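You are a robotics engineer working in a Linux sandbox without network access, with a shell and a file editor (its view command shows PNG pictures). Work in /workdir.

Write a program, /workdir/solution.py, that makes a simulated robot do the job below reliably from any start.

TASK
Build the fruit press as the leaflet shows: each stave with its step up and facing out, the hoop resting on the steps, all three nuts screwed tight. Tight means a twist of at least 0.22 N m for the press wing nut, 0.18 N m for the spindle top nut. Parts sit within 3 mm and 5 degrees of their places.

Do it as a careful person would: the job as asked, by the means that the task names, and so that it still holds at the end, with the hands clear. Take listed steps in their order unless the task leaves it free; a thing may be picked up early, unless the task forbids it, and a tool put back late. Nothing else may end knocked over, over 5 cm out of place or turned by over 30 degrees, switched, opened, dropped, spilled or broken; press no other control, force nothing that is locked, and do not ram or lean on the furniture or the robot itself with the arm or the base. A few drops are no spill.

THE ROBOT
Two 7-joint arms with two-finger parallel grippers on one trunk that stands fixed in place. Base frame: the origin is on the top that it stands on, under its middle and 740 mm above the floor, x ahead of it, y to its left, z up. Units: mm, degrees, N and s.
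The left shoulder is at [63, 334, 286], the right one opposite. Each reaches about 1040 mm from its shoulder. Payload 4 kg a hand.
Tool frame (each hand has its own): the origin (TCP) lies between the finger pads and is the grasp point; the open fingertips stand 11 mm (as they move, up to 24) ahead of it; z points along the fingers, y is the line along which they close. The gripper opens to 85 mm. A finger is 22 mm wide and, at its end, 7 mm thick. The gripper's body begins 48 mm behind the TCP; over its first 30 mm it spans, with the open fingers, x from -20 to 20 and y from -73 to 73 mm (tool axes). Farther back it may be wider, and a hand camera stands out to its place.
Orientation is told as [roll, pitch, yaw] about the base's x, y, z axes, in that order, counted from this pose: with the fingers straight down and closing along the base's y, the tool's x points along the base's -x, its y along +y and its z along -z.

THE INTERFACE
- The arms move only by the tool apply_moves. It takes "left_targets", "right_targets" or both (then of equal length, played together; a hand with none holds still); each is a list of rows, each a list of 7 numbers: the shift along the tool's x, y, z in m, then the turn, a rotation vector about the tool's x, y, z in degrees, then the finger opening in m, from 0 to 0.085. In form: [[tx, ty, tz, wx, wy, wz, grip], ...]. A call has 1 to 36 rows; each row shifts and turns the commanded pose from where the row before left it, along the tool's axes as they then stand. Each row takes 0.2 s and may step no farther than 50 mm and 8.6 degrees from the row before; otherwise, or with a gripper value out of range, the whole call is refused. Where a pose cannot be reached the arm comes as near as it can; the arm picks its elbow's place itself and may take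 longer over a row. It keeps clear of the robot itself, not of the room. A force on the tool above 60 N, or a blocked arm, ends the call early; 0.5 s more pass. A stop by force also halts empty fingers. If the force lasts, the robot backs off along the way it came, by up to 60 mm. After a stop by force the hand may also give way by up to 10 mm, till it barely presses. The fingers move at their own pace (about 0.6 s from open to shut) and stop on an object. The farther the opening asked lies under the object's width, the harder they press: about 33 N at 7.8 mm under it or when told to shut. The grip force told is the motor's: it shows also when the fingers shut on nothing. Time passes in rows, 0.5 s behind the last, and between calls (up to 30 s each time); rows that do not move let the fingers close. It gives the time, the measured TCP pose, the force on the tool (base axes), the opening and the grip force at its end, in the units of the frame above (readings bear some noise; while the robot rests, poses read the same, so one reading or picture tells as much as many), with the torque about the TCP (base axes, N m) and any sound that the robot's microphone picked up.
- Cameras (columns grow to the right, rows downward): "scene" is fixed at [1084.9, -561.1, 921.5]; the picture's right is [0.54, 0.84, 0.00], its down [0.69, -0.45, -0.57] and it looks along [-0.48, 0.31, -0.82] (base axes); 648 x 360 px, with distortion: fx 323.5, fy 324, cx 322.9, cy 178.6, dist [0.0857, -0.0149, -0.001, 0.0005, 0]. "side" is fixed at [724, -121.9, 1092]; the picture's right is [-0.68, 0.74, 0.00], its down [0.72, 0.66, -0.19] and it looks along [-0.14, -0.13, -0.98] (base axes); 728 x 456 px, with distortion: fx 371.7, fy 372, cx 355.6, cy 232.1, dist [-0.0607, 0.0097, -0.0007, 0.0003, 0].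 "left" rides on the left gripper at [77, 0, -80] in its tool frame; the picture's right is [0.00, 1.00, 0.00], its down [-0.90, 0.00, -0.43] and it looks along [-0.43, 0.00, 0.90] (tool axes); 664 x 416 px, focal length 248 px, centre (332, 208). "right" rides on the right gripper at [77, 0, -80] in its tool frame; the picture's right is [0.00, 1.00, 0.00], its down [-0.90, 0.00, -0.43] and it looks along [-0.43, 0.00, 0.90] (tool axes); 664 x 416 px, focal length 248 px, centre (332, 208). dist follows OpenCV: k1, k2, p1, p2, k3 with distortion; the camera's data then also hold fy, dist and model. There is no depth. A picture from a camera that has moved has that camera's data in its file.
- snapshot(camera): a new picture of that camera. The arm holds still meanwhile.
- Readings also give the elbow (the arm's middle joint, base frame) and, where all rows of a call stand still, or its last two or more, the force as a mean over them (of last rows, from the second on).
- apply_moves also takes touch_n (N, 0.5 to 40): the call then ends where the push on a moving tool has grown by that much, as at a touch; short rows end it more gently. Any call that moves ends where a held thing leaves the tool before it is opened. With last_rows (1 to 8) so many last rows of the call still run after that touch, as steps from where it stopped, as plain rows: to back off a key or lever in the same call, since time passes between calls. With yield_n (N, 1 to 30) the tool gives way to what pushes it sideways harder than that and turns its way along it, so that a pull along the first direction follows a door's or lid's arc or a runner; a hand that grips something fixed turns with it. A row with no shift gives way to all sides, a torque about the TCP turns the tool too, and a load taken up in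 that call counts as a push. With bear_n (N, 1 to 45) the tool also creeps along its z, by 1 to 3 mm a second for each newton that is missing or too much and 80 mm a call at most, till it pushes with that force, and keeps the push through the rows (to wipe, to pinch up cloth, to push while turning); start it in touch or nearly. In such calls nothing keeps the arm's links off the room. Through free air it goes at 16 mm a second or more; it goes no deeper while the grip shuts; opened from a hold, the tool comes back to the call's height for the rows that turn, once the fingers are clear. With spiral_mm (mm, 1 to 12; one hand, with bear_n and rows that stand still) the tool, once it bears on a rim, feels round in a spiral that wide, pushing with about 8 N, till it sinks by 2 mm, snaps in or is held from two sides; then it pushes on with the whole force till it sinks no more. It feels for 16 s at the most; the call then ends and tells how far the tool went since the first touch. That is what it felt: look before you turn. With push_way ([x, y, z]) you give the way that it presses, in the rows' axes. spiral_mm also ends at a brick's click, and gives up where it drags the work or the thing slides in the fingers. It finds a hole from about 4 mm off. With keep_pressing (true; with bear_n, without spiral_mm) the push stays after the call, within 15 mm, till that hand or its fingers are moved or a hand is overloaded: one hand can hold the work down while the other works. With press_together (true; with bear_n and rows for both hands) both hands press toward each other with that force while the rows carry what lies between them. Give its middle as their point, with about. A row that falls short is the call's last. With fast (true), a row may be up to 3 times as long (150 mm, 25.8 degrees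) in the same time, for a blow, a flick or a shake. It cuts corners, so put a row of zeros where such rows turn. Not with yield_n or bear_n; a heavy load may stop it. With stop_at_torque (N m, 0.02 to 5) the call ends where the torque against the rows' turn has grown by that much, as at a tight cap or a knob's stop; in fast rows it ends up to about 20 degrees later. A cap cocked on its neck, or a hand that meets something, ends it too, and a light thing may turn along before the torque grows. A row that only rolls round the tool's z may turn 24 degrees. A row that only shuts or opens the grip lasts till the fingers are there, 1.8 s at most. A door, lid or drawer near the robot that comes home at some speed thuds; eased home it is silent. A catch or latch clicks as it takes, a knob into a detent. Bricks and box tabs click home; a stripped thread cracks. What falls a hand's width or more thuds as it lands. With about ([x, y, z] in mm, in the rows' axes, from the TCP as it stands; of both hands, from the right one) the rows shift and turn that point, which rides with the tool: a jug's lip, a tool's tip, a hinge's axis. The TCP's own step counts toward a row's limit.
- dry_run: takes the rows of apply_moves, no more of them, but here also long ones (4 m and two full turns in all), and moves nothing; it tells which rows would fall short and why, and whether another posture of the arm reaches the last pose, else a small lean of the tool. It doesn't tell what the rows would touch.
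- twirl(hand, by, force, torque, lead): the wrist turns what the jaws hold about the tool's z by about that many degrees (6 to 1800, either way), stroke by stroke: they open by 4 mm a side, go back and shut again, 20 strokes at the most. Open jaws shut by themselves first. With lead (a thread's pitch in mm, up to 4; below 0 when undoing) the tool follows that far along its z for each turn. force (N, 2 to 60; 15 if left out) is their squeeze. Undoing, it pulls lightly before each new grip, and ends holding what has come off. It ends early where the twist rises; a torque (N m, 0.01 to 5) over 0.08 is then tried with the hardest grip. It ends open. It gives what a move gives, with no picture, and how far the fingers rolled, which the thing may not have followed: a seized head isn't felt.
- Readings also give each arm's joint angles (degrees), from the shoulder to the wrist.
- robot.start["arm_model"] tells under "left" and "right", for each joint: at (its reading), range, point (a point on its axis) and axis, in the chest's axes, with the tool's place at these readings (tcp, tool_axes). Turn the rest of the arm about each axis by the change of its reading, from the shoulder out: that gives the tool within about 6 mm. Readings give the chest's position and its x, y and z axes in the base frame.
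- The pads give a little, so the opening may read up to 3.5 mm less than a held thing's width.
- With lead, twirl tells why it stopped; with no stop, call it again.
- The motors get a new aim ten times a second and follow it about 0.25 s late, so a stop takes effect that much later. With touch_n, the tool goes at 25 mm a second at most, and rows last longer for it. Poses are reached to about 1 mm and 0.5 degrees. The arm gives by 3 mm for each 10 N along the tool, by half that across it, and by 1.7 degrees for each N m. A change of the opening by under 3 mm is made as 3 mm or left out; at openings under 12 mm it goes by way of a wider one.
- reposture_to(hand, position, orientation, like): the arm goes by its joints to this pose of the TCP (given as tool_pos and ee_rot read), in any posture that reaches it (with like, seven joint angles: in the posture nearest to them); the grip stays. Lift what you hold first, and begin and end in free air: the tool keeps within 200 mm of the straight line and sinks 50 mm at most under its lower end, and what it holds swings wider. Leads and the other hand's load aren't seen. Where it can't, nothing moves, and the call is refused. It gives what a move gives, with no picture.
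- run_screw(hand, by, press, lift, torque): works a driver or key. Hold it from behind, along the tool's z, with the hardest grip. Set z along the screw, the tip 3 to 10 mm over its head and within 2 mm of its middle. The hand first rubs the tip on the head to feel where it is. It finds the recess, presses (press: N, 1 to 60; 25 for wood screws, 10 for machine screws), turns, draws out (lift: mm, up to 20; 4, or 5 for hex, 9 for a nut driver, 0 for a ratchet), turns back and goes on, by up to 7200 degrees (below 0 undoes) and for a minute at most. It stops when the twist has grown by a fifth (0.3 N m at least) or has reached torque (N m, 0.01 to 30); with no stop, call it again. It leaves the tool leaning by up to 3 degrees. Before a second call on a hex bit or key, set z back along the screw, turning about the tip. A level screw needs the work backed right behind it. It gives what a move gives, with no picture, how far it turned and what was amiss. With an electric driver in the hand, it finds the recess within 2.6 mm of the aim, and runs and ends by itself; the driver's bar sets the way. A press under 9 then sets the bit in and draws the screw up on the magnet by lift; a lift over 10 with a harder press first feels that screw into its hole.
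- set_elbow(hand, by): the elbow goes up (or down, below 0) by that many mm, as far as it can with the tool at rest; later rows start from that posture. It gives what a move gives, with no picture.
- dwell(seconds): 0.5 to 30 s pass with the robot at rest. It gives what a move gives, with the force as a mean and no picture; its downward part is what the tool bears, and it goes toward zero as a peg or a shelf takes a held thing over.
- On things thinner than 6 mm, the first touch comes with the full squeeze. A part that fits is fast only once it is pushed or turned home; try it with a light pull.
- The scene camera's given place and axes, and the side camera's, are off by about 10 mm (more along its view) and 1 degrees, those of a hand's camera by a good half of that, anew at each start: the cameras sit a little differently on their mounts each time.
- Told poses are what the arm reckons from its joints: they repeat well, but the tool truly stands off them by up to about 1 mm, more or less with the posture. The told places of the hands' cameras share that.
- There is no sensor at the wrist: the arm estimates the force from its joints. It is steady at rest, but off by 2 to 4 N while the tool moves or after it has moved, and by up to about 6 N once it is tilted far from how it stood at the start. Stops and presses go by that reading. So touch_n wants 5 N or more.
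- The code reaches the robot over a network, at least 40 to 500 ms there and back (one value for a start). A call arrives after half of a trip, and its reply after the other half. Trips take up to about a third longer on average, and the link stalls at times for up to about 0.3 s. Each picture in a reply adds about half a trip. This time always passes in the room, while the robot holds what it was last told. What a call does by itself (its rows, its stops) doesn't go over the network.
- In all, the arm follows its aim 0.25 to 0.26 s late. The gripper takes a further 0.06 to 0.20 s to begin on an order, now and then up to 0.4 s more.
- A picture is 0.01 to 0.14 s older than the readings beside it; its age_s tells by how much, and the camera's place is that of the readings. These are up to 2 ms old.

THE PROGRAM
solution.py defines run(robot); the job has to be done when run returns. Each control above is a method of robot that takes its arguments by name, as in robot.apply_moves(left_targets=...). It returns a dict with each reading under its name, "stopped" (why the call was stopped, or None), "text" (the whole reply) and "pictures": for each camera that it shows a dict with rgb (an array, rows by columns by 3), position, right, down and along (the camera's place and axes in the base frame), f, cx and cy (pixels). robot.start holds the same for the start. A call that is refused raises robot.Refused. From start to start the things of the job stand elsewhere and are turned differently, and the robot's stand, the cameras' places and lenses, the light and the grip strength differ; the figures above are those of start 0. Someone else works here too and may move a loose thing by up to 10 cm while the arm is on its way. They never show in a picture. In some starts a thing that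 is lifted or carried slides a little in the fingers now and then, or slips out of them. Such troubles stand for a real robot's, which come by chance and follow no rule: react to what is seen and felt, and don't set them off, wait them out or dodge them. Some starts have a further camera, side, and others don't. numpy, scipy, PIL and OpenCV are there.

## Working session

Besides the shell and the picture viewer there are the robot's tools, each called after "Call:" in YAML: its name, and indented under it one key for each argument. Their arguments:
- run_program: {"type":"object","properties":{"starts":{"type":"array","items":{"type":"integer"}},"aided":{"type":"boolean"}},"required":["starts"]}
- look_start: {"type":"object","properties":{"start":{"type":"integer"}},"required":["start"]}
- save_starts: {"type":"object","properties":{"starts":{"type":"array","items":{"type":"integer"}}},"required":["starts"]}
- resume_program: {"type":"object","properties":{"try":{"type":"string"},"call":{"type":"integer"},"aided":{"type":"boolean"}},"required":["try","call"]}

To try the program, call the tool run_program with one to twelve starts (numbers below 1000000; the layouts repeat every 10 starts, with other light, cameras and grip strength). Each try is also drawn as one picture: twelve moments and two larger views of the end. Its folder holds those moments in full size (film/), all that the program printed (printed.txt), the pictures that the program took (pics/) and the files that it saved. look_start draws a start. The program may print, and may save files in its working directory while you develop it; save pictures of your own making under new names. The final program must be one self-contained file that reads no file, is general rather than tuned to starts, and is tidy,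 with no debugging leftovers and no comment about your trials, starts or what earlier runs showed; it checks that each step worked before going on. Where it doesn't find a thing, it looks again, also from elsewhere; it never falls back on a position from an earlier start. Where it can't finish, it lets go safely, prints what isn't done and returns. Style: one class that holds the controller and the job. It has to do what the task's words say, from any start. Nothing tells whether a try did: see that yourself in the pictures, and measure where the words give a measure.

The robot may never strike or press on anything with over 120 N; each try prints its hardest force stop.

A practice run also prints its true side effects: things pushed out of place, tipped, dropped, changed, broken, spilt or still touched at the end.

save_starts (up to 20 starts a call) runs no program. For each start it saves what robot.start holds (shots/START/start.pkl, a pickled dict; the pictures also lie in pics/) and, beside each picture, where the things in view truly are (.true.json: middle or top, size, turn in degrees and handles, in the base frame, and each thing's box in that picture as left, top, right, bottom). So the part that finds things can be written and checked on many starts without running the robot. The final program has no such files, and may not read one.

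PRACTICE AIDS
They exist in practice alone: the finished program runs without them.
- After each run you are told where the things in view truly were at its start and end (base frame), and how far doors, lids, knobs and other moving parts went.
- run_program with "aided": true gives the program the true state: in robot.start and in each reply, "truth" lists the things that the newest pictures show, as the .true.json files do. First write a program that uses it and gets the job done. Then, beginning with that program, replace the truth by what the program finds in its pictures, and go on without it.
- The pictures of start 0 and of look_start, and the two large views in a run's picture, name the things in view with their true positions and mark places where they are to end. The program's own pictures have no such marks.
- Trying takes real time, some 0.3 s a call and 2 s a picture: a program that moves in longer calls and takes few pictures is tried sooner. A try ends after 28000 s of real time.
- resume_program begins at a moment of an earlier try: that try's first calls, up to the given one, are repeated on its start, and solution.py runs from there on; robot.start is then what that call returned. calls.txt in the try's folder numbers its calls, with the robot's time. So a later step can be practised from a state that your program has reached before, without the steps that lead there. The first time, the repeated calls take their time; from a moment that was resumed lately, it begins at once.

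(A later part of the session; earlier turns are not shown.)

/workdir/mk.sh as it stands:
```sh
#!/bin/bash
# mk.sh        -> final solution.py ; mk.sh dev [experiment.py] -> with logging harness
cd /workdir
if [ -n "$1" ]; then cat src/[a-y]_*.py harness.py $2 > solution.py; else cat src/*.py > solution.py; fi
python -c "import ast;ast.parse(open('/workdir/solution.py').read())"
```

```bash
cd /workdir && sed -i 's/self.save(part); super().install(part)/self.save(part); return super().install(part)/' harness.py && grep -n "super().install" harness.py && ./mk.sh dev && export OMP_NUM_THREADS=1 && time python fake.py 6 2>&1 | tail -60 | cut -c1-220
```

```text
75:        self.save(part); return super().install(part)
#499 t908.3 l set_fingers.set_fingers 1 at [664.4 303.2  37. ] [ 0.  0. 60.] F [0. 0. 0.] Tz 0.0 gap 27.0 33.0 J [-12  59 -30  68  30  60  99]
#500 t909.4 l advance.fetch 2 at [664.4 303.2  67. ] [ 0.  0. 60.] F [0. 0. 0.] Tz 0.0 gap 27.0 33.0 J [-12  57 -31  67  29  63  99]
#501 snap v133
#502 t916.3 l fit_in.travel 31 at [368.5 131.3 316.5] [  -0.   -0. -118.] F [0. 0. 0.] Tz 0.0 gap 27.0 33.0 J [ 24   9 -11  95   2  76 -97]
#503 snap v134
#504 t917.4 l advance.fit_in 2 at [368.5 131.3 293.5] [   0.    0. -118.] F [0. 0. 0.] Tz 0.0 gap 27.0 33.0 J [ 24  10 -11  99   2  72 -97]
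#505 snap v135
#506 t918.3 l fit_in.land 1 at [368.5 131.3 278.5] [   0.    0. -118.] F [0. 0. 0.] Tz 0.0 gap 27.0 33.0 J [ 24  10 -11 101   2  69 -97]
#507 t923.4 l screw.run_down 22 0.3 at [368.5 131.3 278.5] [ 0.  0. 62.] F [0. 0. 0.] Tz 0.0 gap 27.0 33.0 J [  3  13 -36 100   8  70  76]
#508 t927.7 l screw.run_down 18 at [368.5 131.3 277.8] [  -0.    0. -118.] F [0. 0. 0.] Tz 0.0 gap 27.0 33.0 J [ 24  11 -10 101   2  69 -97]
#509 t932.8 l screw.run_down 22 0.3 at [368.5 131.3 277.8] [ 0. -0. 62.] F [0. 0. 0.] Tz 0.0 gap 27.0 33.0 J [  3  13 -36 100   8  69  77]
#510 t937.1 l screw.run_down 18 at [368.5 131.3 277.2] [  -0.    0. -118.] F [0. 0. 0.] Tz 0.0 gap 27.0 33.0 J [ 24  11 -10 101   2  69 -97]
#511 t942.2 l screw.run_down 22 0.3 at [368.5 131.3 277.2] [ 0. -0. 62.] F [0. 0. 0.] Tz 0.0 gap 27.0 33.0 J [  4  13 -35 100   8  69  77]
#512 t946.5 l screw.run_down 18 at [368.5 131.3 276.6] [  -0.    0. -118.] F [0. 0. 0.] Tz 0.0 gap 27.0 33.0 J [ 25  11  -9 101   2  69 -97]
#513 t951.6 l screw.run_down 22 0.3 at [368.5 131.3 276.6] [ 0. -0. 62.] F [0. 0. 0.] Tz 0.0 gap 27.0 33.0 J [  4  13 -35 100   8  69  77]
#514 t955.9 l screw.run_down 18 at [368.5 131.3 276. ] [  -0.    0. -118.] F [0. 0. 0.] Tz 0.0 gap 27.0 33.0 J [ 25  11  -9 101   2  69 -97]
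#515 t961.0 l screw.run_down 22 0.3 at [368.5 131.3 276. ] [ 0. -0. 62.] F [0. 0. 0.] Tz 0.0 gap 27.0 33.0 J [  5  13 -34 100   8  69  77]
#516 t965.3 l screw.run_down 18 at [368.5 131.3 275.3] [  -0.    0. -118.] F [0. 0. 0.] Tz 0.0 gap 27.0 33.0 J [ 26  11  -8 101   2  69 -96]
#517 t970.4 l screw.run_down 22 0.3 at [368.5 131.3 275.3] [ 0. -0. 62.] F [0. 0. 0.] Tz 0.0 gap 27.0 33.0 J [  5  13 -34 100   8  69  77]
#518 t974.7 l screw.run_down 18 at [368.5 131.3 274.7] [  -0.    0. -118.] F [0. 0. 0.] Tz 0.0 gap 27.0 33.0 J [ 26  11  -8 101   2  68 -96]
#519 t979.8 l screw.run_down 22 0.3 at [368.5 131.3 274.7] [ 0. -0. 62.] F [0. 0. 0.] Tz 0.0 gap 27.0 33.0 J [  6  13 -33 101   7  69  77]
#520 t984.1 l screw.run_down 18 at [368.5 131.3 274.1] [  -0.    0. -118.] F [0. 0. 0.] Tz 0.0 gap 27.0 33.0 J [ 26  11  -7 101   1  68 -96]
#521 t989.2 l screw.run_down 22 0.3 at [368.5 131.3 274.1] [ 0. -0. 62.] F [0. 0. 0.] Tz 0.0 gap 27.0 33.0 J [  6  13 -33 101   7  69  77]
#522 t993.5 l screw.run_down 18 at [368.5 131.3 273.5] [  -0.    0. -118.] F [0. 0. 0.] Tz 0.0 gap 27.0 33.0 J [ 27  11  -7 101   1  68 -96]
#523 t998.6 l screw.run_down 22 0.3 at [368.5 131.3 273.5] [ 0. -0. 62.] F [0. 0. 0.] Tz 0.0 gap 27.0 33.0 J [  6  13 -32 101   7  69  78]
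#524 t1002.9 l screw.run_down 18 at [368.5 131.3 272.8] [  -0.    0. -118.] F [0. 0. 0.] Tz 0.0 gap 27.0 33.0 J [ 27  11  -7 101   1  68 -96]
#525 t1008.0 l screw.run_down 22 0.3 at [368.5 131.3 272.8] [ 0. -0. 62.] F [0. 0. 0.] Tz 0.0 gap 27.0 33.0 J [  7  13 -32 101   7  68  78]
#526 t1012.3 l screw.run_down 18 at [368.5 131.3 272.2] [  -0.    0. -118.] F [0. 0. 0.] Tz 0.0 gap 27.0 33.0 J [ 27  11  -6 102   1  68 -96]
#527 t1017.4 l screw.run_down 22 0.3 at [368.5 131.3 272.2] [ 0. -0. 62.] F [0. 0. 0.] Tz 0.0 gap 27.0 33.0 J [  7  13 -31 101   7  68  78]
#528 t1021.7 l screw.run_down 18 at [368.5 131.3 271.6] [  -0.    0. -118.] F [0. 0. 0.] Tz 0.0 gap 27.0 33.0 J [ 28  11  -6 102   1  68 -96]
#529 t1026.8 l screw.run_down 22 0.3 at [368.5 131.3 271.6] [ 0. -0. 62.] F [0. 0. 0.] Tz 0.0 gap 27.0 33.0 J [  8  13 -31 101   7  68  78]
#530 t1031.1 l screw.run_down 18 at [368.5 131.3 271.5] [  -0.    0. -118.] F [0. 0. 0.] Tz 0.0 gap 27.0 33.0 J [ 28  11  -5 102   1  68 -96]
#531 t1036.2 l screw.run_down 22 0.3 at [368.5 131.3 271.5] [ 0. -0. 62.] F [0. 0. 0.] Tz 0.0 gap 27.0 33.0 J [  8  13 -30 101   7  68  78]
#532 t1040.5 l screw.run_down 18 at [368.5 131.3 271.5] [  -0.    0. -118.] F [0. 0. 0.] Tz 0.0 gap 27.0 33.0 J [ 28  11  -5 102   1  68 -96]
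#533 t1045.6 l screw.run_down 22 0.3 at [368.5 131.3 271.5] [ 0. -0. 62.] F [0. 0. 0.] Tz 0.0 gap 27.0 33.0 J [  8  13 -30 101   7  68  78]
#534 t1049.9 l screw.run_down 18 at [368.5 131.3 271.5] [  -0.    0. -118.] F [0. 0. 0.] Tz 0.0 gap 27.0 33.0 J [ 29  11  -5 102   1  68 -96]
#535 t1055.0 l screw.run_down 22 0.3 at [368.5 131.3 271.5] [ 0. -0. 62.] F [0. 0. 0.] Tz 0.0 gap 27.0 33.0 J [  9  13 -29 101   7  68  78]
#536 t1059.3 l screw.run_down 18 at [368.5 131.3 271.5] [  -0.    0. -118.] F [0. 0. 0.] Tz 0.0 gap 27.0 33.0 J [ 29  11  -4 102   1  68 -96]
#537 t1064.4 l screw.run_down 22 0.3 at [368.5 131.3 271.5] [ 0. -0. 62.] F [0. 0. 0.] Tz 0.0 gap 27.0 33.0 J [  9  12 -29 101   6  68  78]
#538 t1068.7 l screw.run_down 18 at [368.5 131.3 271.5] [  -0.    0. -118.] F [0. 0. 0.] Tz 0.0 gap 27.0 33.0 J [ 29  11  -4 102   1  68 -96]
#539 t1073.8 l screw.run_down 22 0.3 at [368.5 131.3 271.5] [ 0. -0. 62.] F [0. 0. 0.] Tz 0.0 gap 27.0 33.0 J [  9  12 -29 101   6  68  78]
#540 t1078.1 l screw.run_down 18 at [368.5 131.3 271.5] [  -0.    0. -118.] F [0. 0. 0.] Tz 0.0 gap 27.0 33.0 J [ 29  11  -4 102   1  68 -95]
#541 t1079.0 l set_fingers.set_fingers 1 at [368.5 131.3 271.5] [  -0.    0. -118.] F [0. 0. 0.] Tz 0.0 gap 41.0 0.0 J [ 29  11  -4 102   1  68 -95]
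#542 t1079.9 l screw.run_down 1 at [368.5 131.3 271.5] [  -0.    0. -118.] F [0. 0. 0.] Tz 0.0 gap 41.0 0.0 J [ 29  11  -4 102   1  68 -95]
#543 t1079.9 l screw.twirl_tight 90 30 1.25 0.3 at [368.5 131.3 271.5] [  -0.    0. -118.] F [0. 0. 0.] Tz 0.0 gap 41.0 0.0 J [ 29  11  -4 102   1  68 -95] 
      >> ['rose to the torque asked for']
#544 t1080.8 l set_fingers.set_fingers 1 at [368.5 131.3 271.5] [  -0.    0. -118.] F [0. 0. 0.] Tz 0.0 gap 41.0 0.0 J [ 29  11  -4 102   1  68 -95]
#545 t1081.9 l screw.rise 2 at [368.5 131.3 316.5] [   0.    0. -118.] F [0. 0. 0.] Tz 0.0 gap 41.0 0.0 J [ 29   9  -4  95   1  76 -95]
#546 t1083.0 l peek.travel 2 at [348.7  97.  300.5] [  -0.    11.5 -120. ] F [0. 0. 0.] Tz 0.0 gap 41.0 0.0 J [  41   12   -8   95   13   77 -113]
#547 t1083.9 l set_fingers.set_fingers 1 at [348.7  97.  300.5] [  -0.    11.5 -120. ] F [0. 0. 0.] Tz 0.0 gap 85.0 0.0 J [  41   12   -8   95   13   77 -113]
#548 snap v136
#549 t1086.0 l peek.travel 7 at [331.2  85.6 271.1] [ -36.4   36.3 -162.2] F [0. 0. 0.] Tz 0.0 gap 85.0 0.0 J [  60   34  -12   88   35  101 -110]
#550 snap v137
EXAMINED top nut True [368.5, 131.3, 242.5] rpy [0.0, 0.0, -28.0]
   off seat top nut [0. 0. 0.]
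#551 t1086.9 l travel.withdraw 1 at [331.2  85.6 271.1] [ -36.4   36.3 -162.2] F [0. 0. 0.] Tz 0.0 gap 85.0 0.0 J [  60   34  -12   88   35  101 -110]
#552 t1087.8 l travel.withdraw 1 at [331.2  85.6 271.1] [ -36.4   36.3 -162.2] F [0. 0. 0.] Tz 0.0 gap 85.0 0.0 J [  60   34  -12   88   35  101 -110]
#553 t1088.9 l travel.withdraw 2 at [331.2  85.6 340. ] [ -36.4   36.3 -162.2] F [0. 0. 0.] Tz 0.0 gap 85.0 0.0 J [  60   30  -12   81   36  110 -104]
#554 t1092.2 l clear_away.travel 13 at [387.7 565.  400. ] [  -0.    0. -145.] F [0. 0. 0.] Tz 0.0 gap 85.0 0.0 J [-6 13 40 77 -9 93 10]
The press is built and its three nuts are tight.
real	1m58.609s
user	1m57.912s
sys	0m0.689s
```

```bash
cd /workdir && ls /tmp/fake* -d; f=$(ls -t /tmp/fake*/log.txt | head -1); grep -E "PLAN|Setback|Leaving|Looking" $f | cut -c1-200; head -30 $f | cut -c1-200; cat lg.sh; cat src/b_parts.py
```

```text
/tmp/fake
PLAN ring left final True score -2.8 w24.5 grip [39.0, 32.7, 30.8] rpy [-0.0, -10.0, -54.0] tilt 10->10 to [368.5, 131.3, 30.0] rpy [0.0, 0.0, -138.0] 5.8s
PLAN stave left final True score 2.4 w12 grip [0.3, 0.0, 82.5] rpy [0.0, 8.0, 0.0] tilt 8->8 to [393.5, 174.6, 30.0] rpy [0.0, 0.0, 150.0] 0.7s
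PLAN stave left final True score 4.0 w12 grip [-0.3, 0.0, 82.5] rpy [0.0, 8.0, 180.0] tilt 8->8 to [335.0, 168.5, 30.0] rpy [0.0, 0.0, -138.0] 1.3s
PLAN stave left final True score 2.4 w12 grip [-0.3, 0.0, 82.5] rpy [0.0, -8.0, 0.0] tilt 8->8 to [322.8, 111.0, 30.0] rpy [0.0, 0.0, -66.0] 0.8s
PLAN stave left final True score 2.5 w12 grip [0.0, 0.0, 90.5] rpy [0.0, 0.0, 180.0] tilt 0->0 to [363.3, 181.0, 30.0] rpy [0.0, 0.0, -174.0] 0.5s
PLAN stave left final True score 2.4 w12 grip [0.0, 0.0, 90.5] rpy [0.0, 0.0, 0.0] tilt 0->0 to [319.6, 141.7, 30.0] rpy [0.0, 0.0, -102.0] 0.6s
PLAN stave left final True score 2.9 w12 grip [4.3, 0.0, 81.9] rpy [0.0, -8.0, 180.0] tilt 8->8 to [343.5, 88.0, 30.0] rpy [0.0, 0.0, -30.0] 0.6s
PLAN stave left final True score 4.7 w12 grip [0.0, 0.0, 82.5] rpy [0.0, 0.0, 180.0] tilt 0->0 to [402.0, 94.1, 30.0] rpy [0.0, 0.0, 42.0] 1.0s
PLAN stave left final True score 3.1 w12 grip [-4.3, 0.0, 81.9] rpy [0.0, -8.0, 0.0] tilt 8->8 to [414.2, 151.6, 30.0] rpy [0.0, 0.0, 114.0] 0.8s
PLAN stave left final True score 2.9 w12 grip [0.0, 0.0, 90.5] rpy [0.0, 0.0, 180.0] tilt 0->0 to [373.7, 81.6, 30.0] rpy [0.0, 0.0, 6.0] 0.5s
PLAN stave left final True score 2.9 w12 grip [0.0, 0.0, 82.5] rpy [0.0, 0.0, 0.0] tilt 0->0 to [417.4, 120.9, 30.0] rpy [0.0, 0.0, 78.0] 0.6s
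PLAN hoop left final True score 3.4 w4 grip [53.5, 0.0, 33.9] rpy [0.0, 0.0, -90.0] tilt 0->0 to [368.5, 131.3, 125.0] rpy [0.0, 0.0, -158.0] 3.2s
PLAN plunger left final False score -4.2 w26 grip [-2.6, 0.0, 91.7] rpy [0.0, -15.0, 0.0] tilt 15->15 to [528.5, 31.3, 0.0] rpy [0.0, 0.0, 40.0] 3.3s
PLAN plunger left final True score 1.8 w26 grip [0.0, 0.0, 97.0] rpy [0.0, 0.0, 0.0] tilt 0->0 to [368.5, 131.3, 30.0] rpy [0.0, 0.0, -78.0] 2.4s
PLAN beam left final True score 4.7 w10 grip [0.0, 0.0, 86.0] rpy [0.0, 0.0, -90.0] tilt 0->0 to [368.5, 131.3, 170.0] rpy [0.0, 0.0, -138.0] 0.2s
PLAN wing nut left final False score -9.8 w42 grip [0.0, 18.1, 18.7] rpy [0.0, 80.0, 90.0] tilt 7->62 to [468.5, -28.7, 2.7] rpy [18.0, 0.0, -30.0] 7.4s
PLAN wing nut left final True score 4.3 w42 grip [0.0, 0.0, 28.9] rpy [0.0, 0.0, -90.0] tilt 18->0 to [307.6, 76.4, 186.0] rpy [0.0, 0.0, -138.0] 2.5s
PLAN wing nut left final False score -26.2 w11 grip [7.2, 26.4, 5.5] rpy [90.0, 0.0, 150.0] tilt 12->30 to [285.5, -68.5, 26.3] rpy [90.0, 0.0, -48.6] 29.2s
PLAN wing nut left final False score -4.9 w42 grip [0.0, -11.6, 22.2] rpy [0.0, 60.0, -90.0] tilt 30->60 to [468.5, -28.7, 0.0] rpy [0.0, 0.0, 150.0] 10.3s
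PLAN wing nut left final True score 4.7 w42 grip [0.0, 0.0, 28.9] rpy [0.0, 0.0, -90.0] tilt 0->0 to [429.4, 186.2, 186.0] rpy [0.0, 0.0, -138.0] 2.4s
PLAN bar right final False score -18.9 w27.6 grip [0.0, 19.6, 26.5] rpy [0.0, 45.0, 90.0] tilt 45->45 to [428.5, -48.7, -0.0] rpy [0.0, 0.0, -120.0] 1.0s
PLAN bar right final True score 2.5 w27.6 grip [0.0, 0.0, 25.9] rpy [0.0, 0.0, 0.0] tilt 0->0 to [368.5, 131.3, 230.5] rpy [0.0, 0.0, -138.0] 0.3s
PLAN top nut left final True score -0.3 w27 grip [0.0, 0.0, 29.0] rpy [0.0, 0.0, 0.0] tilt 0->0 to [368.5, 131.3, 242.5] rpy [0.0, 0.0, 42.0] 3.6s
#1 t0.9 l travel.withdraw 1 at [486.  242.9 308.9] [ 0. -0.  0.] F [0. 0. 0.] Tz 0.0 gap 85.0 0.0 J [-31  37 -78  83  36  88 135]
#2 t1.8 l travel.withdraw 1 at [486.  242.9 308.9] [ 0. -0.  0.] F [0. 0. 0.] Tz 0.0 gap 85.0 0.0 J [-31  37 -78  83  36  88 135]
#3 t2.7 l travel.withdraw 1 at [486.  242.9 340. ] [ 0. -0.  0.] F [0. 0. 0.] Tz 0.0 gap 85.0 0.0 J [-31  36 -79  79  35  93 136]
#4 t2.7 l travel.swing_to at [486.4 242.6 420. ] [ 0. -0. -0.] F [0. 0. 0.] Tz 0.0 gap 85.0 0.0 J [ 12  17   0  65   0  98 169]
#5 t3.6 l first_survey.travel 1 at [486.4 242.6 400. ] [-0. -0. -0.] F [0. 0. 0.] Tz 0.0 gap 85.0 0.0 J [ 12  17   0  69   0  94 169]
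#6 t4.7 r first_survey.travel 2 at [363.9 -95.9 400. ] [ 0.  -0.1  0.1] F [0. 0. 0.] Tz 0.0 gap 85.0 0.0 J [ 23  10 -18  79   3  92 139]
#7 t10.8 r change_to.travel 27 at [ 387.7 -564.7  400. ] [  0.  -0. 145.] F [0. 0. 0.] Tz 0.0 gap 85.0 0.0 J [-16  12  27  76  -6  93   7]
#8 t10.8 r change_to.swing_to at [ 387.7 -564.7  400. ] [ -0.   0. 145.] F [0. 0. 0.] Tz 0.0 gap 85.0 0.0 J [-36  12   0  76   0  92   1]
#9 t11.7 l overview.withdraw 1 at [486.4 242.6 400. ] [-0.  0.  0.] F [0. 0. 0.] Tz 0.0 gap 85.0 0.0 J [ 12  17   0  69   0  94 169]
#10 t17.4 l overview.travel 25 at [301.5 -66.7 384.6] [   0.    25.5 -165. ] F [0. 0. 0.] Tz 0.0 gap 85.0 0.0 J [ 78  18   4  76  24  86 -91]
#11 snap v000
#12 t22.1 l overview.travel 20 at [354.3 -24.7 384.6] [-0.  25.5 45. ] F [0. 0. 0.] Tz 0.0 gap 85.0 0.0 J [ 21  23 -20  71 -18  90  95]
#13 snap v001
#14 t25.8 l overview.travel 15 at [570.4  97.6 379. ] [ -0.   45.5 155. ] F [0. 0. 0.] Tz 0.0 gap 85.0 0.0 J [ 27   6   3 104  -3  24   3]
#15 snap v002
#16 t28.3 l overview.travel 9 at [479.3 406.9 384.6] [  0.   25.5 105. ] F [0. 0. 0.] Tz 0.0 gap 85.0 0.0 J [-18  17  14  78 -28  93 107]
#17 snap v003
#18 t32.0 l change_to.travel 15 at [387.7 565.  400. ] [  -0.   -0. -145.] F [0. 0. 0.] Tz 0.0 gap 85.0 0.0 J [-8 13 37 77 -8 93  9]
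#19 t32.0 l change_to.swing_to at [387.7 565.  400. ] [   0.    0. -145.] F [0. 0. 0.] Tz 0.0 gap 85.0 0.0 J [-36  12   0  76   0  92   1]
#20 t32.9 r overview.withdraw 1 at [ 387.7 -564.7  400. ] [ -0.   0. 145.] F [0. 0. 0.] Tz 0.0 gap 85.0 0.0 J [-36  12   0  76   0  92   1]
#21 t37.2 r overview.travel 18 at [301.5  67.  384.6] [ -0.   25.5 165. ] F [0. 0. 0.] Tz 0.0 gap 85.0 0.0 J [  51   22  -38   75   38   93 -102]
#22 snap v004
#23 t42.3 r overview.travel 22 at [354.3  25.  384.6] [ -0.   25.5 -45. ] F [0. 0. 0.] Tz 0.0 gap 85.0 0.0 J [  8  27 -45  70  -6  88  86]
#24 snap v005
#25 t46.0 r overview.travel 15 at [570.4 -97.2 379. ] [  -0.    45.5 -155. ] F [0. 0. 0.] Tz 0.0 gap 85.0 0.0 J [  8   7 -18 104   5  24  -4]
#26 snap v006
#27 t48.5 r overview.travel 9 at [ 479.3 -406.5  384.6] [  -0.    25.5 -105. ] F [0. 0. 0.] Tz 0.0 gap 85.0 0.0 J [-37  18 -13  77 -21  90 101]
#28 snap v007
#29 t50.8 r overview.travel 8 at [ 378.5 -219.3  397.3] [   0.    10.5 -160. ] F [0. 0. 0.] Tz 0.0 gap 85.0 0.0 J [-13  -4 -29  95  -3  79   5]
#30 snap v008
#!/bin/bash
# lg.sh RUN START [sed range | word after ==== ] [width]
f=/workdir/runs/$(printf %03d $1)_start$2/log.txt; r="${3:-1,\$}"
if [[ "$r" =~ ^[a-z] ]]; then r="$(grep -n "==== $r" $f | head -1 | cut -d: -f1),\$"; fi
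sed -n "${r}p" $f | sed -e 's/stopped in row \([0-9]*\).*got/touch row \1/' -e "s/{'[a-z]*_targets': //" -e 's/  */ /g' -e 's/\[ /[/g' -e 's/ \]/]/g' | cut -c1-${4:-200}


# ---------------------------------------------------------------- the shapes of the things
#
# Each part's frame has z up as it stands in the finished press, with the origin in its foot.
# The base's x runs from post to post and its spout points along -y.

MAT_TOP, BLOCK_TOP, RAIL_TOP, PAN_FLOOR = 8.0, 18.0, 20.0, 30.0
POST_X, POST_SHOULDER, POST_TOP = 82.0, 170.0, 203.0
RING_HEIGHT, SLOT_RADIUS = 17.0, 50.0
STAVE_HEIGHT, STAVE_STEP = 102.0, 88.0
HOOP_HEIGHT, BAR_HEIGHT = 26.0, 12.0
BEAM_HEIGHT, SQUARE_FOOT, SQUARE_TOP, SPINDLE_TOP = 16.0, 60.5, 71.0, 86.5
THREAD_PITCH = 1.25

# The ring's slots in the order of filling, those away from the spout first. A stave's step looks along its -y.
SLOTS = [turn(Z, angle + 90) @ shift(y=-SLOT_RADIUS) for angle in (18, 90, 162, 54, 126, 198, 270, 342, 234, 306)]
RACK_SLOTS = [shift(x, y, MAT_TOP) for x in range(-104, 105, 52) for y in (-35, 35)]
RACK_REST = shift(0, 107, 53.6)


def base_shape():
    def oval(a, b):
        points = circle(1, 72)
        return points * (a, b) / (np.abs(points) ** 5).sum(axis=1, keepdims=True) ** 0.2

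    outer, inner, top = oval(111.5, 82), oval(106.5, 77), 37.9
    edges = join(prism(outer, 22, top, step=5), rim(inner, top, hole=True, step=5)).edges
    at_spout = (np.abs(edges[:, 0, 0]) < 12) & (edges[:, 0, 1] < 0)
    walls = [[(*p, z) for p in (*outer[[i - 3, i]], *inner[[i - 3, i]]) for z in (0, top)] for i in range(0, 72, 3)]
    floor = [(*p, z) for p in inner[::3] for z in (0, PAN_FLOOR)]
    post = join(rod(7.9, 7.9, PAN_FLOOR, 167, ends=(1,)), rod(3.9, 3.9, 167, 199, ends=()),
                rod(3.9, 2, 199, POST_TOP, ends=()))
    return join(shape(edges[~at_spout], solids=[*walls, floor]), box(20, 22, 24, top - 2, y=-92.5),
                moved(post, shift(POST_X)), moved(post, shift(-POST_X)))


def ring_shape():
    slot = rim(rectangle(24, 12), RING_HEIGHT, hole=True)
    ear = join(box(37.3, 26, 0, 10, x=76.65), rim(circle(8.9, 20, POST_X), 10, hole=True))
    return join(tube(40, 63, 0, RING_HEIGHT), ear, moved(ear, turn(Z, 180)), *[moved(slot, T) for T in SLOTS])


def stave_shape():
    plank, tongue = rectangle(24, 12), rectangle(24, 6, y=3)
    s = join(polytope(tier(rectangle(21, 9), 0), tier(plank, 2.5), tier(plank, STAVE_STEP), step=2),
             polytope(tier(tongue, STAVE_STEP), tier(tongue, 98), tier(rectangle(19.6, 1.6, y=3), STAVE_HEIGHT), step=2))
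    seam = np.isclose(s.edges[:, 0, 2], STAVE_STEP) & (s.edges[:, 0, 1] > 0.1)
    return shape(s.edges[~seam], solids=s.solids)


def plunger_shape():
    return join(rod(39.4, 39.4, 0, 15.6), rod(12.3, 12.3, 15.6, 89, ends=()), rod(12.35, 12.35, 89, 92))


def beam_shape():
    holes = [rim(circle(4.5, 16, x), BEAM_HEIGHT, hole=True) for x in (POST_X, -POST_X)]
    spindle = join(rod(8.1, 8.1, -42.5, 0, ends=(-1,)), rod(13.2, 13.2, BEAM_HEIGHT, 24.2),
                   rod(8.1, 8.1, 24.2, 55.3, ends=()), rod(9.5, 9.5, 55.3, SQUARE_FOOT, step=2),
                   box(10, 10, SQUARE_FOOT, SQUARE_TOP, step=2), rod(3.1, 3.1, SQUARE_TOP, 82.5, ends=()),
                   rod(3.1, 1.5, 82.5, SPINDLE_TOP, ends=()))
    return join(box(195.5, 28, 0, BEAM_HEIGHT), *holes, spindle)


def bar_shape():
    arm = join(rod(3, 3, 14, 36, ends=()), rod(3.4, 6, 36, 39, ends=(-1,)), rod(6, 6, 39, 62, ends=()),
               rod(6, 3.35, 62, 65, ends=(1,)))
    holes = [rim(rectangle(10.6, 10.6), z, face, hole=True, step=2) for z, face in ((BAR_HEIGHT, 1), (0, -1))]
    return join(box(26.8, 26.8, 0.6, BAR_HEIGHT - 0.6, step=2), *holes,
                *[moved(arm, shift(z=BAR_HEIGHT / 2) @ turn(Y, a)) for a in (90, -90)])


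def bore(radius, height):
    return join(*[rim(circle(radius, 16), z, face, hole=True) for z, face in ((height, 1), (0, -1))])


def wing_nut_shape():
    outline = [(7.2, 3.3), (12.5, 4), (20.9, 15.3), (19.2, 20.8), (13.6, 21.7), (7.2, 11)]
    wing = moved(prism(outline, -1.85, 1.85, step=1.5), turn(X, 90))
    return join(rod(8.8, 8.8, 0, 11, step=1.5), bore(3.8, 11), wing, moved(wing, turn(Z, 180)))


def top_nut_shape():
    return join(rod(13.6, 13.6, 5.7, 15.4, step=1.5), rod(13.6, 12.7, 15.4, 16.3, ends=(1,), step=1.5),
                rod(9, 9, 0, 5.7, ends=(-1,), step=1.5), bore(4.2, 16.3))


def rack_shape():
    """The rack's frame lies on the table amid its ten slots."""
    rails = [box(248, 22, MAT_TOP, RAIL_TOP, y=y, step=6) for y in (35, -35)]
    pegs = [moved(rod(3.2, 3.2, MAT_TOP, 17, ends=(1,)), shift(x, -110)) for x in (110, -110)]
    rests = [box(12, 41, MAT_TOP, 58, x=x, y=107, step=6) for x in (58, -58)]
    return join(box(270, 280, 0, MAT_TOP, y=-5, step=6), *rails, *pegs, *rests, box(24, 24, MAT_TOP, BLOCK_TOP, y=-110))


def leaflet_shape():
    """A board that leans back toward +y on a wedge."""
    board = moved(box(442, 3, 0, 306, y=1.5, step=8), turn(X, -30))
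    return join(board, shape(solids=[np.vstack([board.solids[0], board.solids[0] * (1, 1, 0)])]))


def stand_shape(arms):
    """The robot's camera mast and the pedestals of its arms."""
    pedestals = [moved(rod(58, 58, 0, arm.points[1, 2] + 50), shift(*arm.points[0, :2])) for arm in arms]
    return bulk(join(rod(46, 46, 0, 52), rod(32, 32, 52, 210), rod(22, 22, 210, 1100), *pedestals))
```

```bash
cd /workdir && cat src/d_grips.py; cat src/d_arm.py
```

```text
# ---------------------------------------------------------------- the things, and how to know, hold and fit them

LIFT, PUSH = 30.0, 48.0


def make_thing(name, s, colour=None, middle=(0, 0, 0), girth=0, rests=(), tumbles=(), lookalikes=(), slack=0):
    """A thing on the table.

    Its colour shows within `girth` of the point `middle`, on a long thing `slack` farther. It mostly lies in one of
    the turns `rests`, and after a fall in any of `tumbles`; `lookalikes` are turns that change its looks but little.
    While it has a carrier, it rides along at the pose `berth` in the carrier's frame.
    """
    return Record(name=name, shape=s, colour=colour, middle=np.array(middle, float), girth=girth, rests=rests,
                  tumbles=tumbles, lookalikes=[about(middle, R) for R in lookalikes], pose=None, carrier=None,
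                  berth=None, slack=slack, radius=np.linalg.norm(corners(s)[:, :2], axis=1).max())


def make_part(thing, grips, twins, stands, seat, first_touch, lift, cradles=(), torque=0, rack=None, berth=None,
              release=0):
    """A thing that goes into the press, at the pose `seat` in the base's frame.

    It is let go `release` above its seat, is brought `lift` above that place and meets the press `first_touch`
    above it; a nut is tightened to `torque`. Its twins are the turns that leave it as it was, its stands the
    ways to set it down on the table, its cradles the places on the rack where it lies without rolling. Leads are
    poses where it may lie, and it is `sure` while its pose needs no closer look; views are the last close looks
    at it, and tries counts the moves planned since it last came up with the hand.
    """
    vars(thing).update(grips=grips, twins=np.array([about(thing.middle, R) for R in twins]), cradles=cradles,
                       stands=[grounded(thing.shape, T) for T in stands], seat=seat, first_touch=first_touch,
                       lift=lift, release=release, torque=torque, tight=not torque, carrier=rack, berth=berth,
                       leads=[], sure=bool(rack), views=[], tries=0)
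    return thing


def pinches(centre, closing, approach, width, tilts, bites, slides=(0,), spare=7.0, steepest=180, cost=0.0):
    """Grips across `closing`, tilted about it, whose fingertips pass the centre by each bite.

    A grip holds the tool's pose in the part's frame. Deep grips amid the pads cost least.
    Those tilted by no more than `steepest` are final: they will do for fitting the part.
    """
    grips = []
    for tilt, bite, slide, side in product(tilts, bites, slides, (1, -1)):
        z = turn(closing, tilt)[:3, :3] @ approach
        x = np.cross(side * closing, z)
        grips.append(Record(pose=frame(np.add(centre, (bite - fingertip(width)) * z + slide * x), z, x), width=width,
                            opening=min(width + 2 * spare, WIDE), rough=False,
                            cost=cost + (max(bites) - bite) / (np.ptp(bites) + 2) * 2 + abs(slide) * 0.15,
                            final=abs(tilt) <= steepest and (steepest > 0 or slide == 0)))
    return grips


def rough_grips(part):
    """Grips from all sides on the part as it lies. Those cost least that meet it deep and at opposite points."""
    grips, balls = [], outline_balls(part.shape, 2)
    for R in attitudes(10, spun(15, 180)):
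        axes = (inverse(part.pose) @ R @ DOWN)[:3, :3]
        points = (balls[:, :3] - part.middle) @ axes
        for slide, bite in product(both_ways(0, 8, 15), (6, 3, 0)) if R[2, 2] > 0.45 else ():
            between = (np.abs(points[:, 0] - slide) < 11.5) & (points[:, 2] < bite)
            if between.sum() > 8:
                reaches = [side * points[between, 1] + balls[between, 3] - 1 for side in (1, -1)]
                a, b = (points[between][reach > reach.max() - 1.5].mean(axis=0) for reach in reaches)
                width = 2 * np.ceil((reaches[0].max() + reaches[1].max()) / 2)
                cost = (4 * np.hypot(*(a - b)[::2]) / max(width, 4) + abs(slide) / 10
                        + max(0, 5 - bite + max(a[2], b[2])) / 2)
                if cost < 3.5 and width < 60:
                    centre = part.middle + axes @ (slide, (reaches[0].max() - reaches[1].max()) / 2, 0)
                    grips += pinches(centre, axes[:, 1], axes[:, 2], width, (0,), (bite,), (0,), 4, -1, cost)
    for grip in grips:
        grip.rough = True
    return grips


def push_grips(part, way):
    """Grips without width that put the shut fingertips just behind the part, to push it this way."""
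    points, middle, fingers, grips = corners(part.shape, part.pose), middle_of(part), hand_balls(0), []
    rear = middle + ((points - middle) @ way).min() * way
    for tool in (R @ DOWN for R in attitudes(24, spun(45)) if R[2, 2] > 0.6):
        lowest = (fingers[:, :3] @ tool[2, :3] - fingers[:, 3]).min()
        for back, height in product((-6, 0, 6, 12, 18), (3, 6.5, 10)):
            x, y, _ = rear - back * way - fingertip(0) * tool[:3, 2]
            pose = inverse(part.pose) @ shift(x, y, points[:, 2].min() + height - lowest) @ tool
            grips.append(Record(pose=pose, width=0, opening=0, cost=back / 10 + height / 2))
    return grips


def combined(first, then):
    return [B @ A for A, B in product(first, then)]


def leans(axis, *angles):
    return [turn(axis, angle) for angle in angles]


def make_fixtures():
    return [make_thing("base", base_shape(), "red", (0, 0, 30), 90, spun(10), lookalikes=leans(Z, 180)),
            make_thing("rack", rack_shape(), "blue", (0, -5, MAT_TOP), 135, spun(8)),
            make_thing("mat", box(270, 280, 0, MAT_TOP, step=6), "blue", (0, 0, MAT_TOP), 135, spun(5, 180)),
            make_thing("leaflet", leaflet_shape(), "white", (0, 76, 132), 150, spun(6))]


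def make_ring():
    thing = make_thing("ring", ring_shape(), "iron", (0, 0, 12), 62, spun(9, 180), attitudes(20, spun(20, 180)),
                       spun(36, 180)[1:])
    grips = [grip for a in range(36, 145, 9) for grip in pinches(
        50.8 * heading(a) + 11 * Z, heading(a), -Z, 24.5, both_ways(0, 10, 18, 26, 34), (8, 6, 4, 2), spare=8)]
    return make_part(thing, grips, spun(180), spun(30, 180), shift(z=PAN_FLOOR), POST_TOP - PAN_FLOOR, 190)


def make_stave(rack, berth):
    lying = combined(combined(spun(90, 180), leans(X, 90)), spun(10, 180))
    thing = make_thing("stave", stave_shape(), "oak", (0, 0, 51), 22, spun(15, 180) + lying,
                       attitudes(15, spun(45, 180)), [turn(axis, 180) for axis in (X, Y, Z)], 28)
    grips = pinches((0, 0, 80), Y, -Z, 12, both_ways(0, 8, 16, 24, 32), (22, 14, 7), both_ways(0, 4), spare=6)
    for closing, width in ((X, 24), (Y, 12)):
        grips += pinches((0, 0, 66), closing, -Z, width, both_ways(45, 60), (5, 2), both_ways(0, 7), 6, -1, 2)
    return make_part(thing, grips, spun(360), spun(30), None, RING_HEIGHT, 110, rack=rack, berth=berth)


def make_hoop():
    """Only a deep grip keeps the hoop level. The inner finger then ends on the staves, just before the hoop is home."""
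    thing = make_thing("hoop", tube(52, 55.8, 0, HOOP_HEIGHT), "red", (0, 0, HOOP_HEIGHT / 2), 60, spun(360),
                       attitudes(15, spun(360)))
    grips = [grip for bites, cost in (((12.5,), 0), ((8, 4), 3)) for grip in pinches(
        (53.5, 0, 22), X, -Z, 4, both_ways(0, 10, 20, 30, 40), bites, steepest=20, cost=cost)]
    return make_part(thing, grips, combined(spun(20), leans(X, 0, 180)), spun(360), shift(z=PAN_FLOOR + STAVE_STEP),
                     STAVE_HEIGHT - STAVE_STEP - 7, 88, release=7)


def make_plunger():
    thing = make_thing("plunger", plunger_shape(), "oak", (0, 0, 15), 39, spun(360) + combined(leans(X, 9), spun(45)),
                       attitudes(12, spun(360)))
    grips = (pinches((0, 0, 82), Y, -Z, 26, both_ways(0, 15, 30, 40, 50, 60), (14, 9), spare=6, steepest=15)
             + pinches((0, 0, 50), Y, -Z, 26, both_ways(45, 60, 75), (12, 7), steepest=-1, cost=2))
    return make_part(thing, grips, spun(20), spun(360), shift(z=PAN_FLOOR), STAVE_STEP + HOOP_HEIGHT, 185)


def make_beam(rack):
    thing = make_thing("beam", beam_shape(), "oak", (0, 0, 8), 40, combined(leans(X, 0, 90, -90), spun(6, 180)),
                       attitudes(20, spun(15, 180)))
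    grips = [grip for closing in (X, Y)
             for grip in pinches((0, 0, 66), closing, -Z, 10, both_ways(0, 10, 20, 30), (4.5,), spare=10)]
    grips += pinches((0, 0, 42), X, -Z, 16.2, both_ways(45, 60, 75), (9, 5), steepest=-1, cost=2)
    return make_part(thing, grips, spun(180), [], shift(z=POST_SHOULDER), 36, 55, [RACK_REST], 0, rack, RACK_REST)


def make_wing_nut(x):
    thing = make_thing("wing nut", wing_nut_shape(), "brass", (0, 0, 10), 16,
                       combined(leans(X, 90), spun(20)) + spun(20, 180), attitudes(20, spun(20, 180)))
    wing_tips = pinches((0, 0, 15.5), X, -Z, 42, range(-170, 181, 10), (9, 6, 4, 2.5), both_ways(0, 4, 7.5), steepest=0)
    between_wings = pinches((0, 0, 8.6), Z, -Y, 17.2, range(-60, 61, 10), (6.5, 4, 2), (0,), 5, -1, 1.5)
    hub_faces = pinches((0, 0, 5.5), Z, -Y, 11, range(-50, 51, 10), (-2, -3.6), both_ways(0, 4, 7), 5, -1, 4.5)
    cradles = [shift(*slot[:2, 3], RAIL_TOP + 6.3) @ lean @ turn(Z, 90) @ shift(z=-5.5)
               for slot in RACK_SLOTS for lean in leans(Y, 90, -90)]
    return make_part(thing, wing_tips + between_wings + hub_faces, spun(180),
                     combined(leans(X, *both_ways(0, 18, 90)), spun(30, 180)), shift(x, 0, POST_SHOULDER + BEAM_HEIGHT),
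                     POST_TOP - POST_SHOULDER - BEAM_HEIGHT, 45, cradles, 0.35)


def make_bar():
    thing = make_thing("bar", bar_shape(), "red", (0, 0, BAR_HEIGHT / 2), 15,
                       combined(combined(leans(X, 0, 90), leans(Y, 0, 14, -14)), spun(10, 180)),
                       combined(combined(leans(X, 0, 45, 90, 135), leans(Y, 0, 12, 24, 36, 48)), spun(10)))
    grips = (pinches((0, 0, 6), Y, -Z, 27.6, both_ways(0, 15, 30), (4, 2))
             + pinches((0, 9, 6), X, -Z, 27.6, (-30, -45, -60), (4, 2, 0), both_ways(0, 4, 7), 6, -1, 2))
    return make_part(thing, grips, combined(spun(180), leans(X, 0, 180)), spun(30, 180),
                     shift(z=POST_SHOULDER + SQUARE_FOOT), SPINDLE_TOP - SQUARE_FOOT, 45)


def make_top_nut():
    lying = combined(leans(X, 90), spun(20))
    thing = make_thing("top nut", top_nut_shape(), "black", (0, 0, 11), 13, spun(360) + lying,
                       attitudes(20, spun(360)), leans(X, 180))
    grips = pinches((0, 0, 11), Y, -Z, 27, range(-165, 181, 15), (6, 3.5, 1), both_ways(0, 3, 7), steepest=0)
    return make_part(thing, grips, spun(30), spun(360) + combined(leans(X, 15, 90), spun(60)),
                     shift(z=POST_SHOULDER + SQUARE_FOOT + BAR_HEIGHT),
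                     SPINDLE_TOP - SQUARE_FOOT - BAR_HEIGHT, 45, torque=0.3)


def heights_of(part):
    """How high the middle of the part may be, lying or standing."""
    return sorted({10, 22, max(22, part.middle[2] + 6)})


def is_round(part):
    return len(part.twins) > 10


def turning_grip(nut):
    return min((grip for grip in nut.grips if grip.final), key=lambda grip: grip.pose[2, 3])


def middle_of(thing, pose=None):
    return place(thing.pose if pose is None else pose, thing.middle)


# ---------------------------------------------------------------- arms and hands

HANDS = ("right", "left")
OTHER = dict(zip(HANDS, HANDS[::-1]))
DOWN = np.diag([-1.0, 1.0, -1.0, 1.0])
CAMERA = frame([77, 0, -80], [-0.43, 0, 0.90], Y)
WIDE = 85.0
ARM_LENGTH, NEAREST, FARTHEST = 1040.0, 258.0, 722.0

# Farther than this from the base, the rack and the mat, unseen things may stand this high.
WORK_RADIUS, UNSEEN_HEIGHT = 500.0, 290.0


def make_arm(start, hand):
    """The arm's joint points, joint axes and tool pose with all joints at zero."""
    model = start["arm_model"][hand]
    chest = frame(start["chest position"], start["chest axes"][2], start["chest axes"][0])
    arm = Record(points=place(chest, model["point"]), axes=unit(model["axis"]) @ chest[:3, :3].T,
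                 tool=chest @ frame(model["tcp"], model["tool_axes"][2], model["tool_axes"][0]))
    tools, points, axes = arm_chain(arm, -np.array([model["at"]]))
    return Record(points=points[0], axes=axes[0], tool=tools[0], limits=np.array(model["range"]),
                  wrist=place(inverse(tools[0]), points[0, 5]))


def arm_chain(arm, postures):
    """Tool poses, joint points and joint axes for rows of joint angles."""
    angles = np.radians(postures)[..., None, None]
    cross = np.cross(np.eye(3), arm.axes[:, None])
    links = np.tile(np.eye(4), (len(postures), 7, 1, 1))
    links[..., :3, :3] += np.sin(angles) * cross + (1 - np.cos(angles)) * (cross @ cross)
    links[..., :3, 3] = arm.points - np.einsum("njab,jb->nja", links[..., :3, :3], arm.points)
    for j in range(1, 7):
        links[:, j] = links[:, j - 1] @ links[:, j]
    points, axes = (np.einsum("njab,jb->nja", links[..., :3, :3], v) for v in (arm.points, arm.axes))
    return links[:, 6] @ arm.tool, points + links[..., :3, 3], axes


def follow(arm, postures, goals, rounds=2):
    """Postures that reach the goals with the least joint motion, as the robot chooses them."""
    for _ in range(rounds):
        tools, points, axes = arm_chain(arm, postures)
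        left = goals[:, :3, :3] @ tools[:, :3, :3].transpose(0, 2, 1)
        error = np.c_[(goals - tools)[:, :3, 3] / 1000, (left - left.transpose(0, 2, 1))[:, [2, 0, 1], [1, 2, 0]] / 2]
        slopes = np.dstack([np.cross(axes, tools[:, None, :3, 3] - points) / 1000, axes])
        normal = slopes.transpose(0, 2, 1) @ slopes + 1e-5 * np.eye(6)
        postures = postures + np.degrees(slopes @ np.linalg.solve(normal, error[..., None]))[..., 0]
    return postures


def track(arm, posture, way):
    postures = []
    for goal in way:
        posture = follow(arm, posture[None], goal[None])[0]
        postures.append(posture)
    return np.array(postures)


def stretch(arm, tools):
    """From the shoulder to the wrist, for each tool pose."""
    return tools[:, :3, :3] @ arm.wrist + tools[:, :3, 3] - arm.points[1]


def elbow_up(arm, tools):
    """The postures that reach these tool poses with the elbow at its highest."""
    def zyz(R):
        return np.degrees(np.c_[np.arctan2(R[:, 1, 2], R[:, 0, 2]), np.arccos(np.clip(R[:, 2, 2], -1, 1)),
                                np.arctan2(R[:, 2, 1], -R[:, 2, 0])])

    upper, fore = distance(arm.points[3], arm.points[1]), distance(arm.points[5], arm.points[3])
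    out = stretch(arm, tools)
    span = np.clip(np.linalg.norm(out, axis=1), upper - fore + 1, upper + fore - 1)
    lift = np.degrees(np.arccos((upper ** 2 + span ** 2 - fore ** 2) / (2 * upper * span)))
    bend = np.degrees(np.arccos((span ** 2 - upper ** 2 - fore ** 2) / (2 * upper * fore)))
    lean = np.degrees(np.arctan2(np.hypot(out[:, 0], out[:, 1]), out[:, 2])) - lift
    slew = np.degrees(np.arctan2(out[:, 1], out[:, 0]))
    forearm = Rotation.from_euler("ZY", np.c_[slew, lean + bend], degrees=True).as_matrix()
    wrist = zyz(forearm.transpose(0, 2, 1) @ tools[:, :3, :3] @ arm.tool[:3, :3].T)
    senses = np.sign(arm.axes.sum(axis=1))
    return follow(arm, np.c_[slew, lean, 0 * slew, bend, wrist] * senses, tools)


def leeway(arm, postures):
    """Degrees that each posture keeps from the joints' ends, from reaching backward and from singular postures."""
    ends = np.minimum(postures - arm.limits[:, 0], arm.limits[:, 1] - postures) * (1, 1, 1, 2, 1, 1.5, 1)
    slew, lean, swivel, elbow, _, wrist, _ = postures.T
    return np.min([ends.min(axis=1), 120 - np.abs(slew), 105 - np.abs(swivel), elbow - 10, wrist - 12,
                   np.hypot(lean, np.abs(swivel) - 90) - 15], axis=0)


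def within_reach(arm, tools, nearest, farthest):
    """The poses, slid level toward or away from the shoulder till the arm reaches them."""
    out = stretch(arm, tools)
    flat = np.hypot(out[:, 0], out[:, 1])
    least, most = (np.sqrt(np.maximum(r ** 2 - out[:, 2] ** 2, 170 ** 2)) for r in (nearest, farthest))
    tools = tools.copy()
    tools[:, :2, 3] += out[:, :2] * (np.clip(flat, least, most) / flat - 1)[:, None]
    return tools


def arm_balls(arm, postures):
    """Balls along the upper arm and the forearm, for each posture."""
    points = arm_chain(arm, postures)[1]
    shares = np.linspace(0.2, 1, 9)[:, None]
    centres = np.hstack([points[:, [a]] + shares * (points[:, [b]] - points[:, [a]]) for a, b in ((1, 3), (3, 5))])
    return np.dstack([centres, np.full(centres.shape[:2], 52.0)])


def fingertip(gap):
    """How far the fingertips stand ahead of the TCP; they swing forward as they shut."""
    return np.sqrt(57.5 ** 2 - (gap / 2 - 5.7) ** 2) - 33


def hand_balls(gap):
    """Balls that fill the gripper, its camera and the wrist, in the tool's frame."""
    def fill(radius, xs, a, b, count):
        return [(x, y, z, radius) for x in xs for y, z in np.linspace(a, b, count)]

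    y, tip = gap / 2, fingertip(gap)
    finger = np.array(
        fill(0.5, (-10.5, 0, 10.5), (y + 0.5, tip - 0.5), (y + 6, tip - 0.5), 2)
        + fill(3.25, (-7.75, 0, 7.75), (y + 3.25, tip - 3.25), (y + 3.25, tip - 35), 7)
        + fill(3.5, (-7.5, 0, 7.5), (y + 7, tip - 9), (y + 10, tip - 35), 5)
        + fill(7, (-7, 7), (y + 12, tip - 40), (y + 25, tip - 51), 3)
        + fill(7, (-5, 5), (y + 25, tip - 51), (55 + gap / 12, -63 - gap / 3.5), 5)
        + fill(6.5, (-13, 0, 13), (y + 7.6, tip - 44.5), (13, -77), 6)
        + fill(10, (-10, 10), (8, -68), (45, -72), 4)
        + fill(22, (-9, 9), (0, -100), (20, -100), 2))
    body = (fill(43, (0,), (0, -128), (0, -310), 7) + fill(43, (45,), (0, -148), (0, -165), 2)
            + fill(26, (50, 83), (0, -104), (0, -104), 1) + fill(20, (-37,), (0, -98), (0, -118), 2))
    return np.vstack([finger, finger * (1, -1, 1, 1), body])


def outline_balls(s, spacing=7.0):
    """Small balls over a shape's corners, edges and rods."""
    rods = [np.linspace(cone[[0, 1, 2, 6]], cone[[3, 4, 5, 7]], 8)[1:-1] for cone in s.cones if cone[6] < 14]
    points = np.vstack([corners(s), s.edges[:, 0]])
    points = points[np.unique(np.round(points / spacing), axis=0, return_index=True)[1]]
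    return np.vstack([np.c_[points, np.full(len(points), 1.0)], *rods])


def mask_fingers(view, gap):
    """Mark the pixels of a hand camera's view that its own gripper covers."""
    balls = hand_balls(gap)
    centres = place(view.told @ inverse(CAMERA), balls[:, :3])
    depths = place(inverse(view.pose), centres)[:, 2]
    for pixel, depth, ball in zip(project(view, centres), depths, balls):
        if ball[3] < 15 and depth > 15:
            cv2.circle(view.free, np.int32(np.round(pixel)), int(view.focal[0] * (ball[3] + 1.8) / depth + 1), 0, -1)


def pad_shape():
    """The edges of the wide open finger pads that the hand's own camera sees, in the tool's frame."""
    inner, near, far, tip, root = 43.05, 10.7, -11.3, 12.1, -25.5
    side = [(near, inner + y, z) for y, z in ((1.5, tip - 3.1), (6.75, tip - 3.1), (6.75, root), (1.5, root))]
    lines = [*zip(side, side[1:] + side[:1]), ((8, inner, tip), (-8.5, inner, tip)),
             ((far, inner, tip - 6), (far, inner, root + 1)), ((far, inner, root), (far, inner + 4, root))]
    edges = np.concatenate([line(a, b, X, X, 1.0)[1:-1] for a, b in lines])
    return shape(np.concatenate([edges, edges * (1, -1, 1)]), solids=box(1, 1, root - 2, root - 1).solids)


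def find_mount(view):
    """How a hand camera sits off its told place, judged by where it sees the open fingers."""
    view, pads = altered(view, pose=CAMERA, free=np.ones_like(view.free)), pad_shape()
    depths = [shift(*depth * CAMERA[:3, 2]) for depth in range(-39, 40, 3)]
    shifts = grid(20, 1.5) @ CAMERA[:3, :3].T
    depth, across = divmod(sweep(pads, depths, shifts, [view], 2).argmax(), len(shifts))
    pose = shift(*shifts[across]) @ depths[depth]
    for reaches in ((5, 3, 2, 1.5), (1.5, 1.2)):
        pose = fit(pads, pose, [view], (3, 3, 3, 1, 1, 1), reaches).pose
    return inverse(CAMERA) @ inverse(pose) @ CAMERA


def middle_pose(poses):
    return shift(*np.median([T[:3, 3] for T in poses], axis=0)) @ turn(np.median([*map(rotation_vector, poses)], axis=0))


def trim_mount(mount, views, scene):
    """The mount, turned about the finger pads till the views agree with the scene's shape."""
    pads, errors, weights = shift(z=-7), [], []
    for view in views:
        axes = view.told @ inverse(CAMERA) @ pads
        result = fit(scene, np.eye(4), [view], (0, 0, 0, 0.3, 0.3, 0.3), (3, 2, 1.5), axes=axes)
        errors.append(rotation_vector(inverse(axes) @ result.pose @ axes))
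        weights.append(result.share * result.count + 1e-6)
    error = about(pads[:3, 3], turn(np.average(errors, axis=0, weights=weights)))
    return inverse(CAMERA) @ inverse(error) @ CAMERA @ mount


def overview_poses(arm, slew):
    """Tool poses from which the hand's camera sees the table from high above, the inmost two first."""
    side, poses = -np.sign(arm.points[1, 1]), []
    for azimuth, radius, roll, slant in ((55, 480, -70, 0), (55, 470, 80, 0), (25, 560, 0, 20), (-5, 430, 80, 0),
                                         (20, 400, 0, -15), (-5, 450, -70, 0)):
        out = heading(side * (azimuth + slew))
        eye = arm.points[1] * (1, 1, 0) + radius * out + 490 * Z
        poses.append(frame(eye, np.tan(np.radians(slant)) * out - Z, heading(bearing(out) + side * roll - 90)))
    return within_reach(arm, np.array(poses) @ inverse(CAMERA), 300, 700)


def rest_pose(arm):
    azimuth = 35 * np.sign(arm.points[1, 1])
    return shift(*arm.points[1, :2], 400) @ turn(Z, azimuth) @ shift(400) @ turn(Z, 180) @ DOWN


def rest_posture(arm):
    return elbow_up(arm, rest_pose(arm)[None])


def stroke(tool):
    """From this tool pose half a turn to the right, and back to the middle of it."""
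    return [tool @ turn(Z, angle) for angle in (90, 180, 90)]
```

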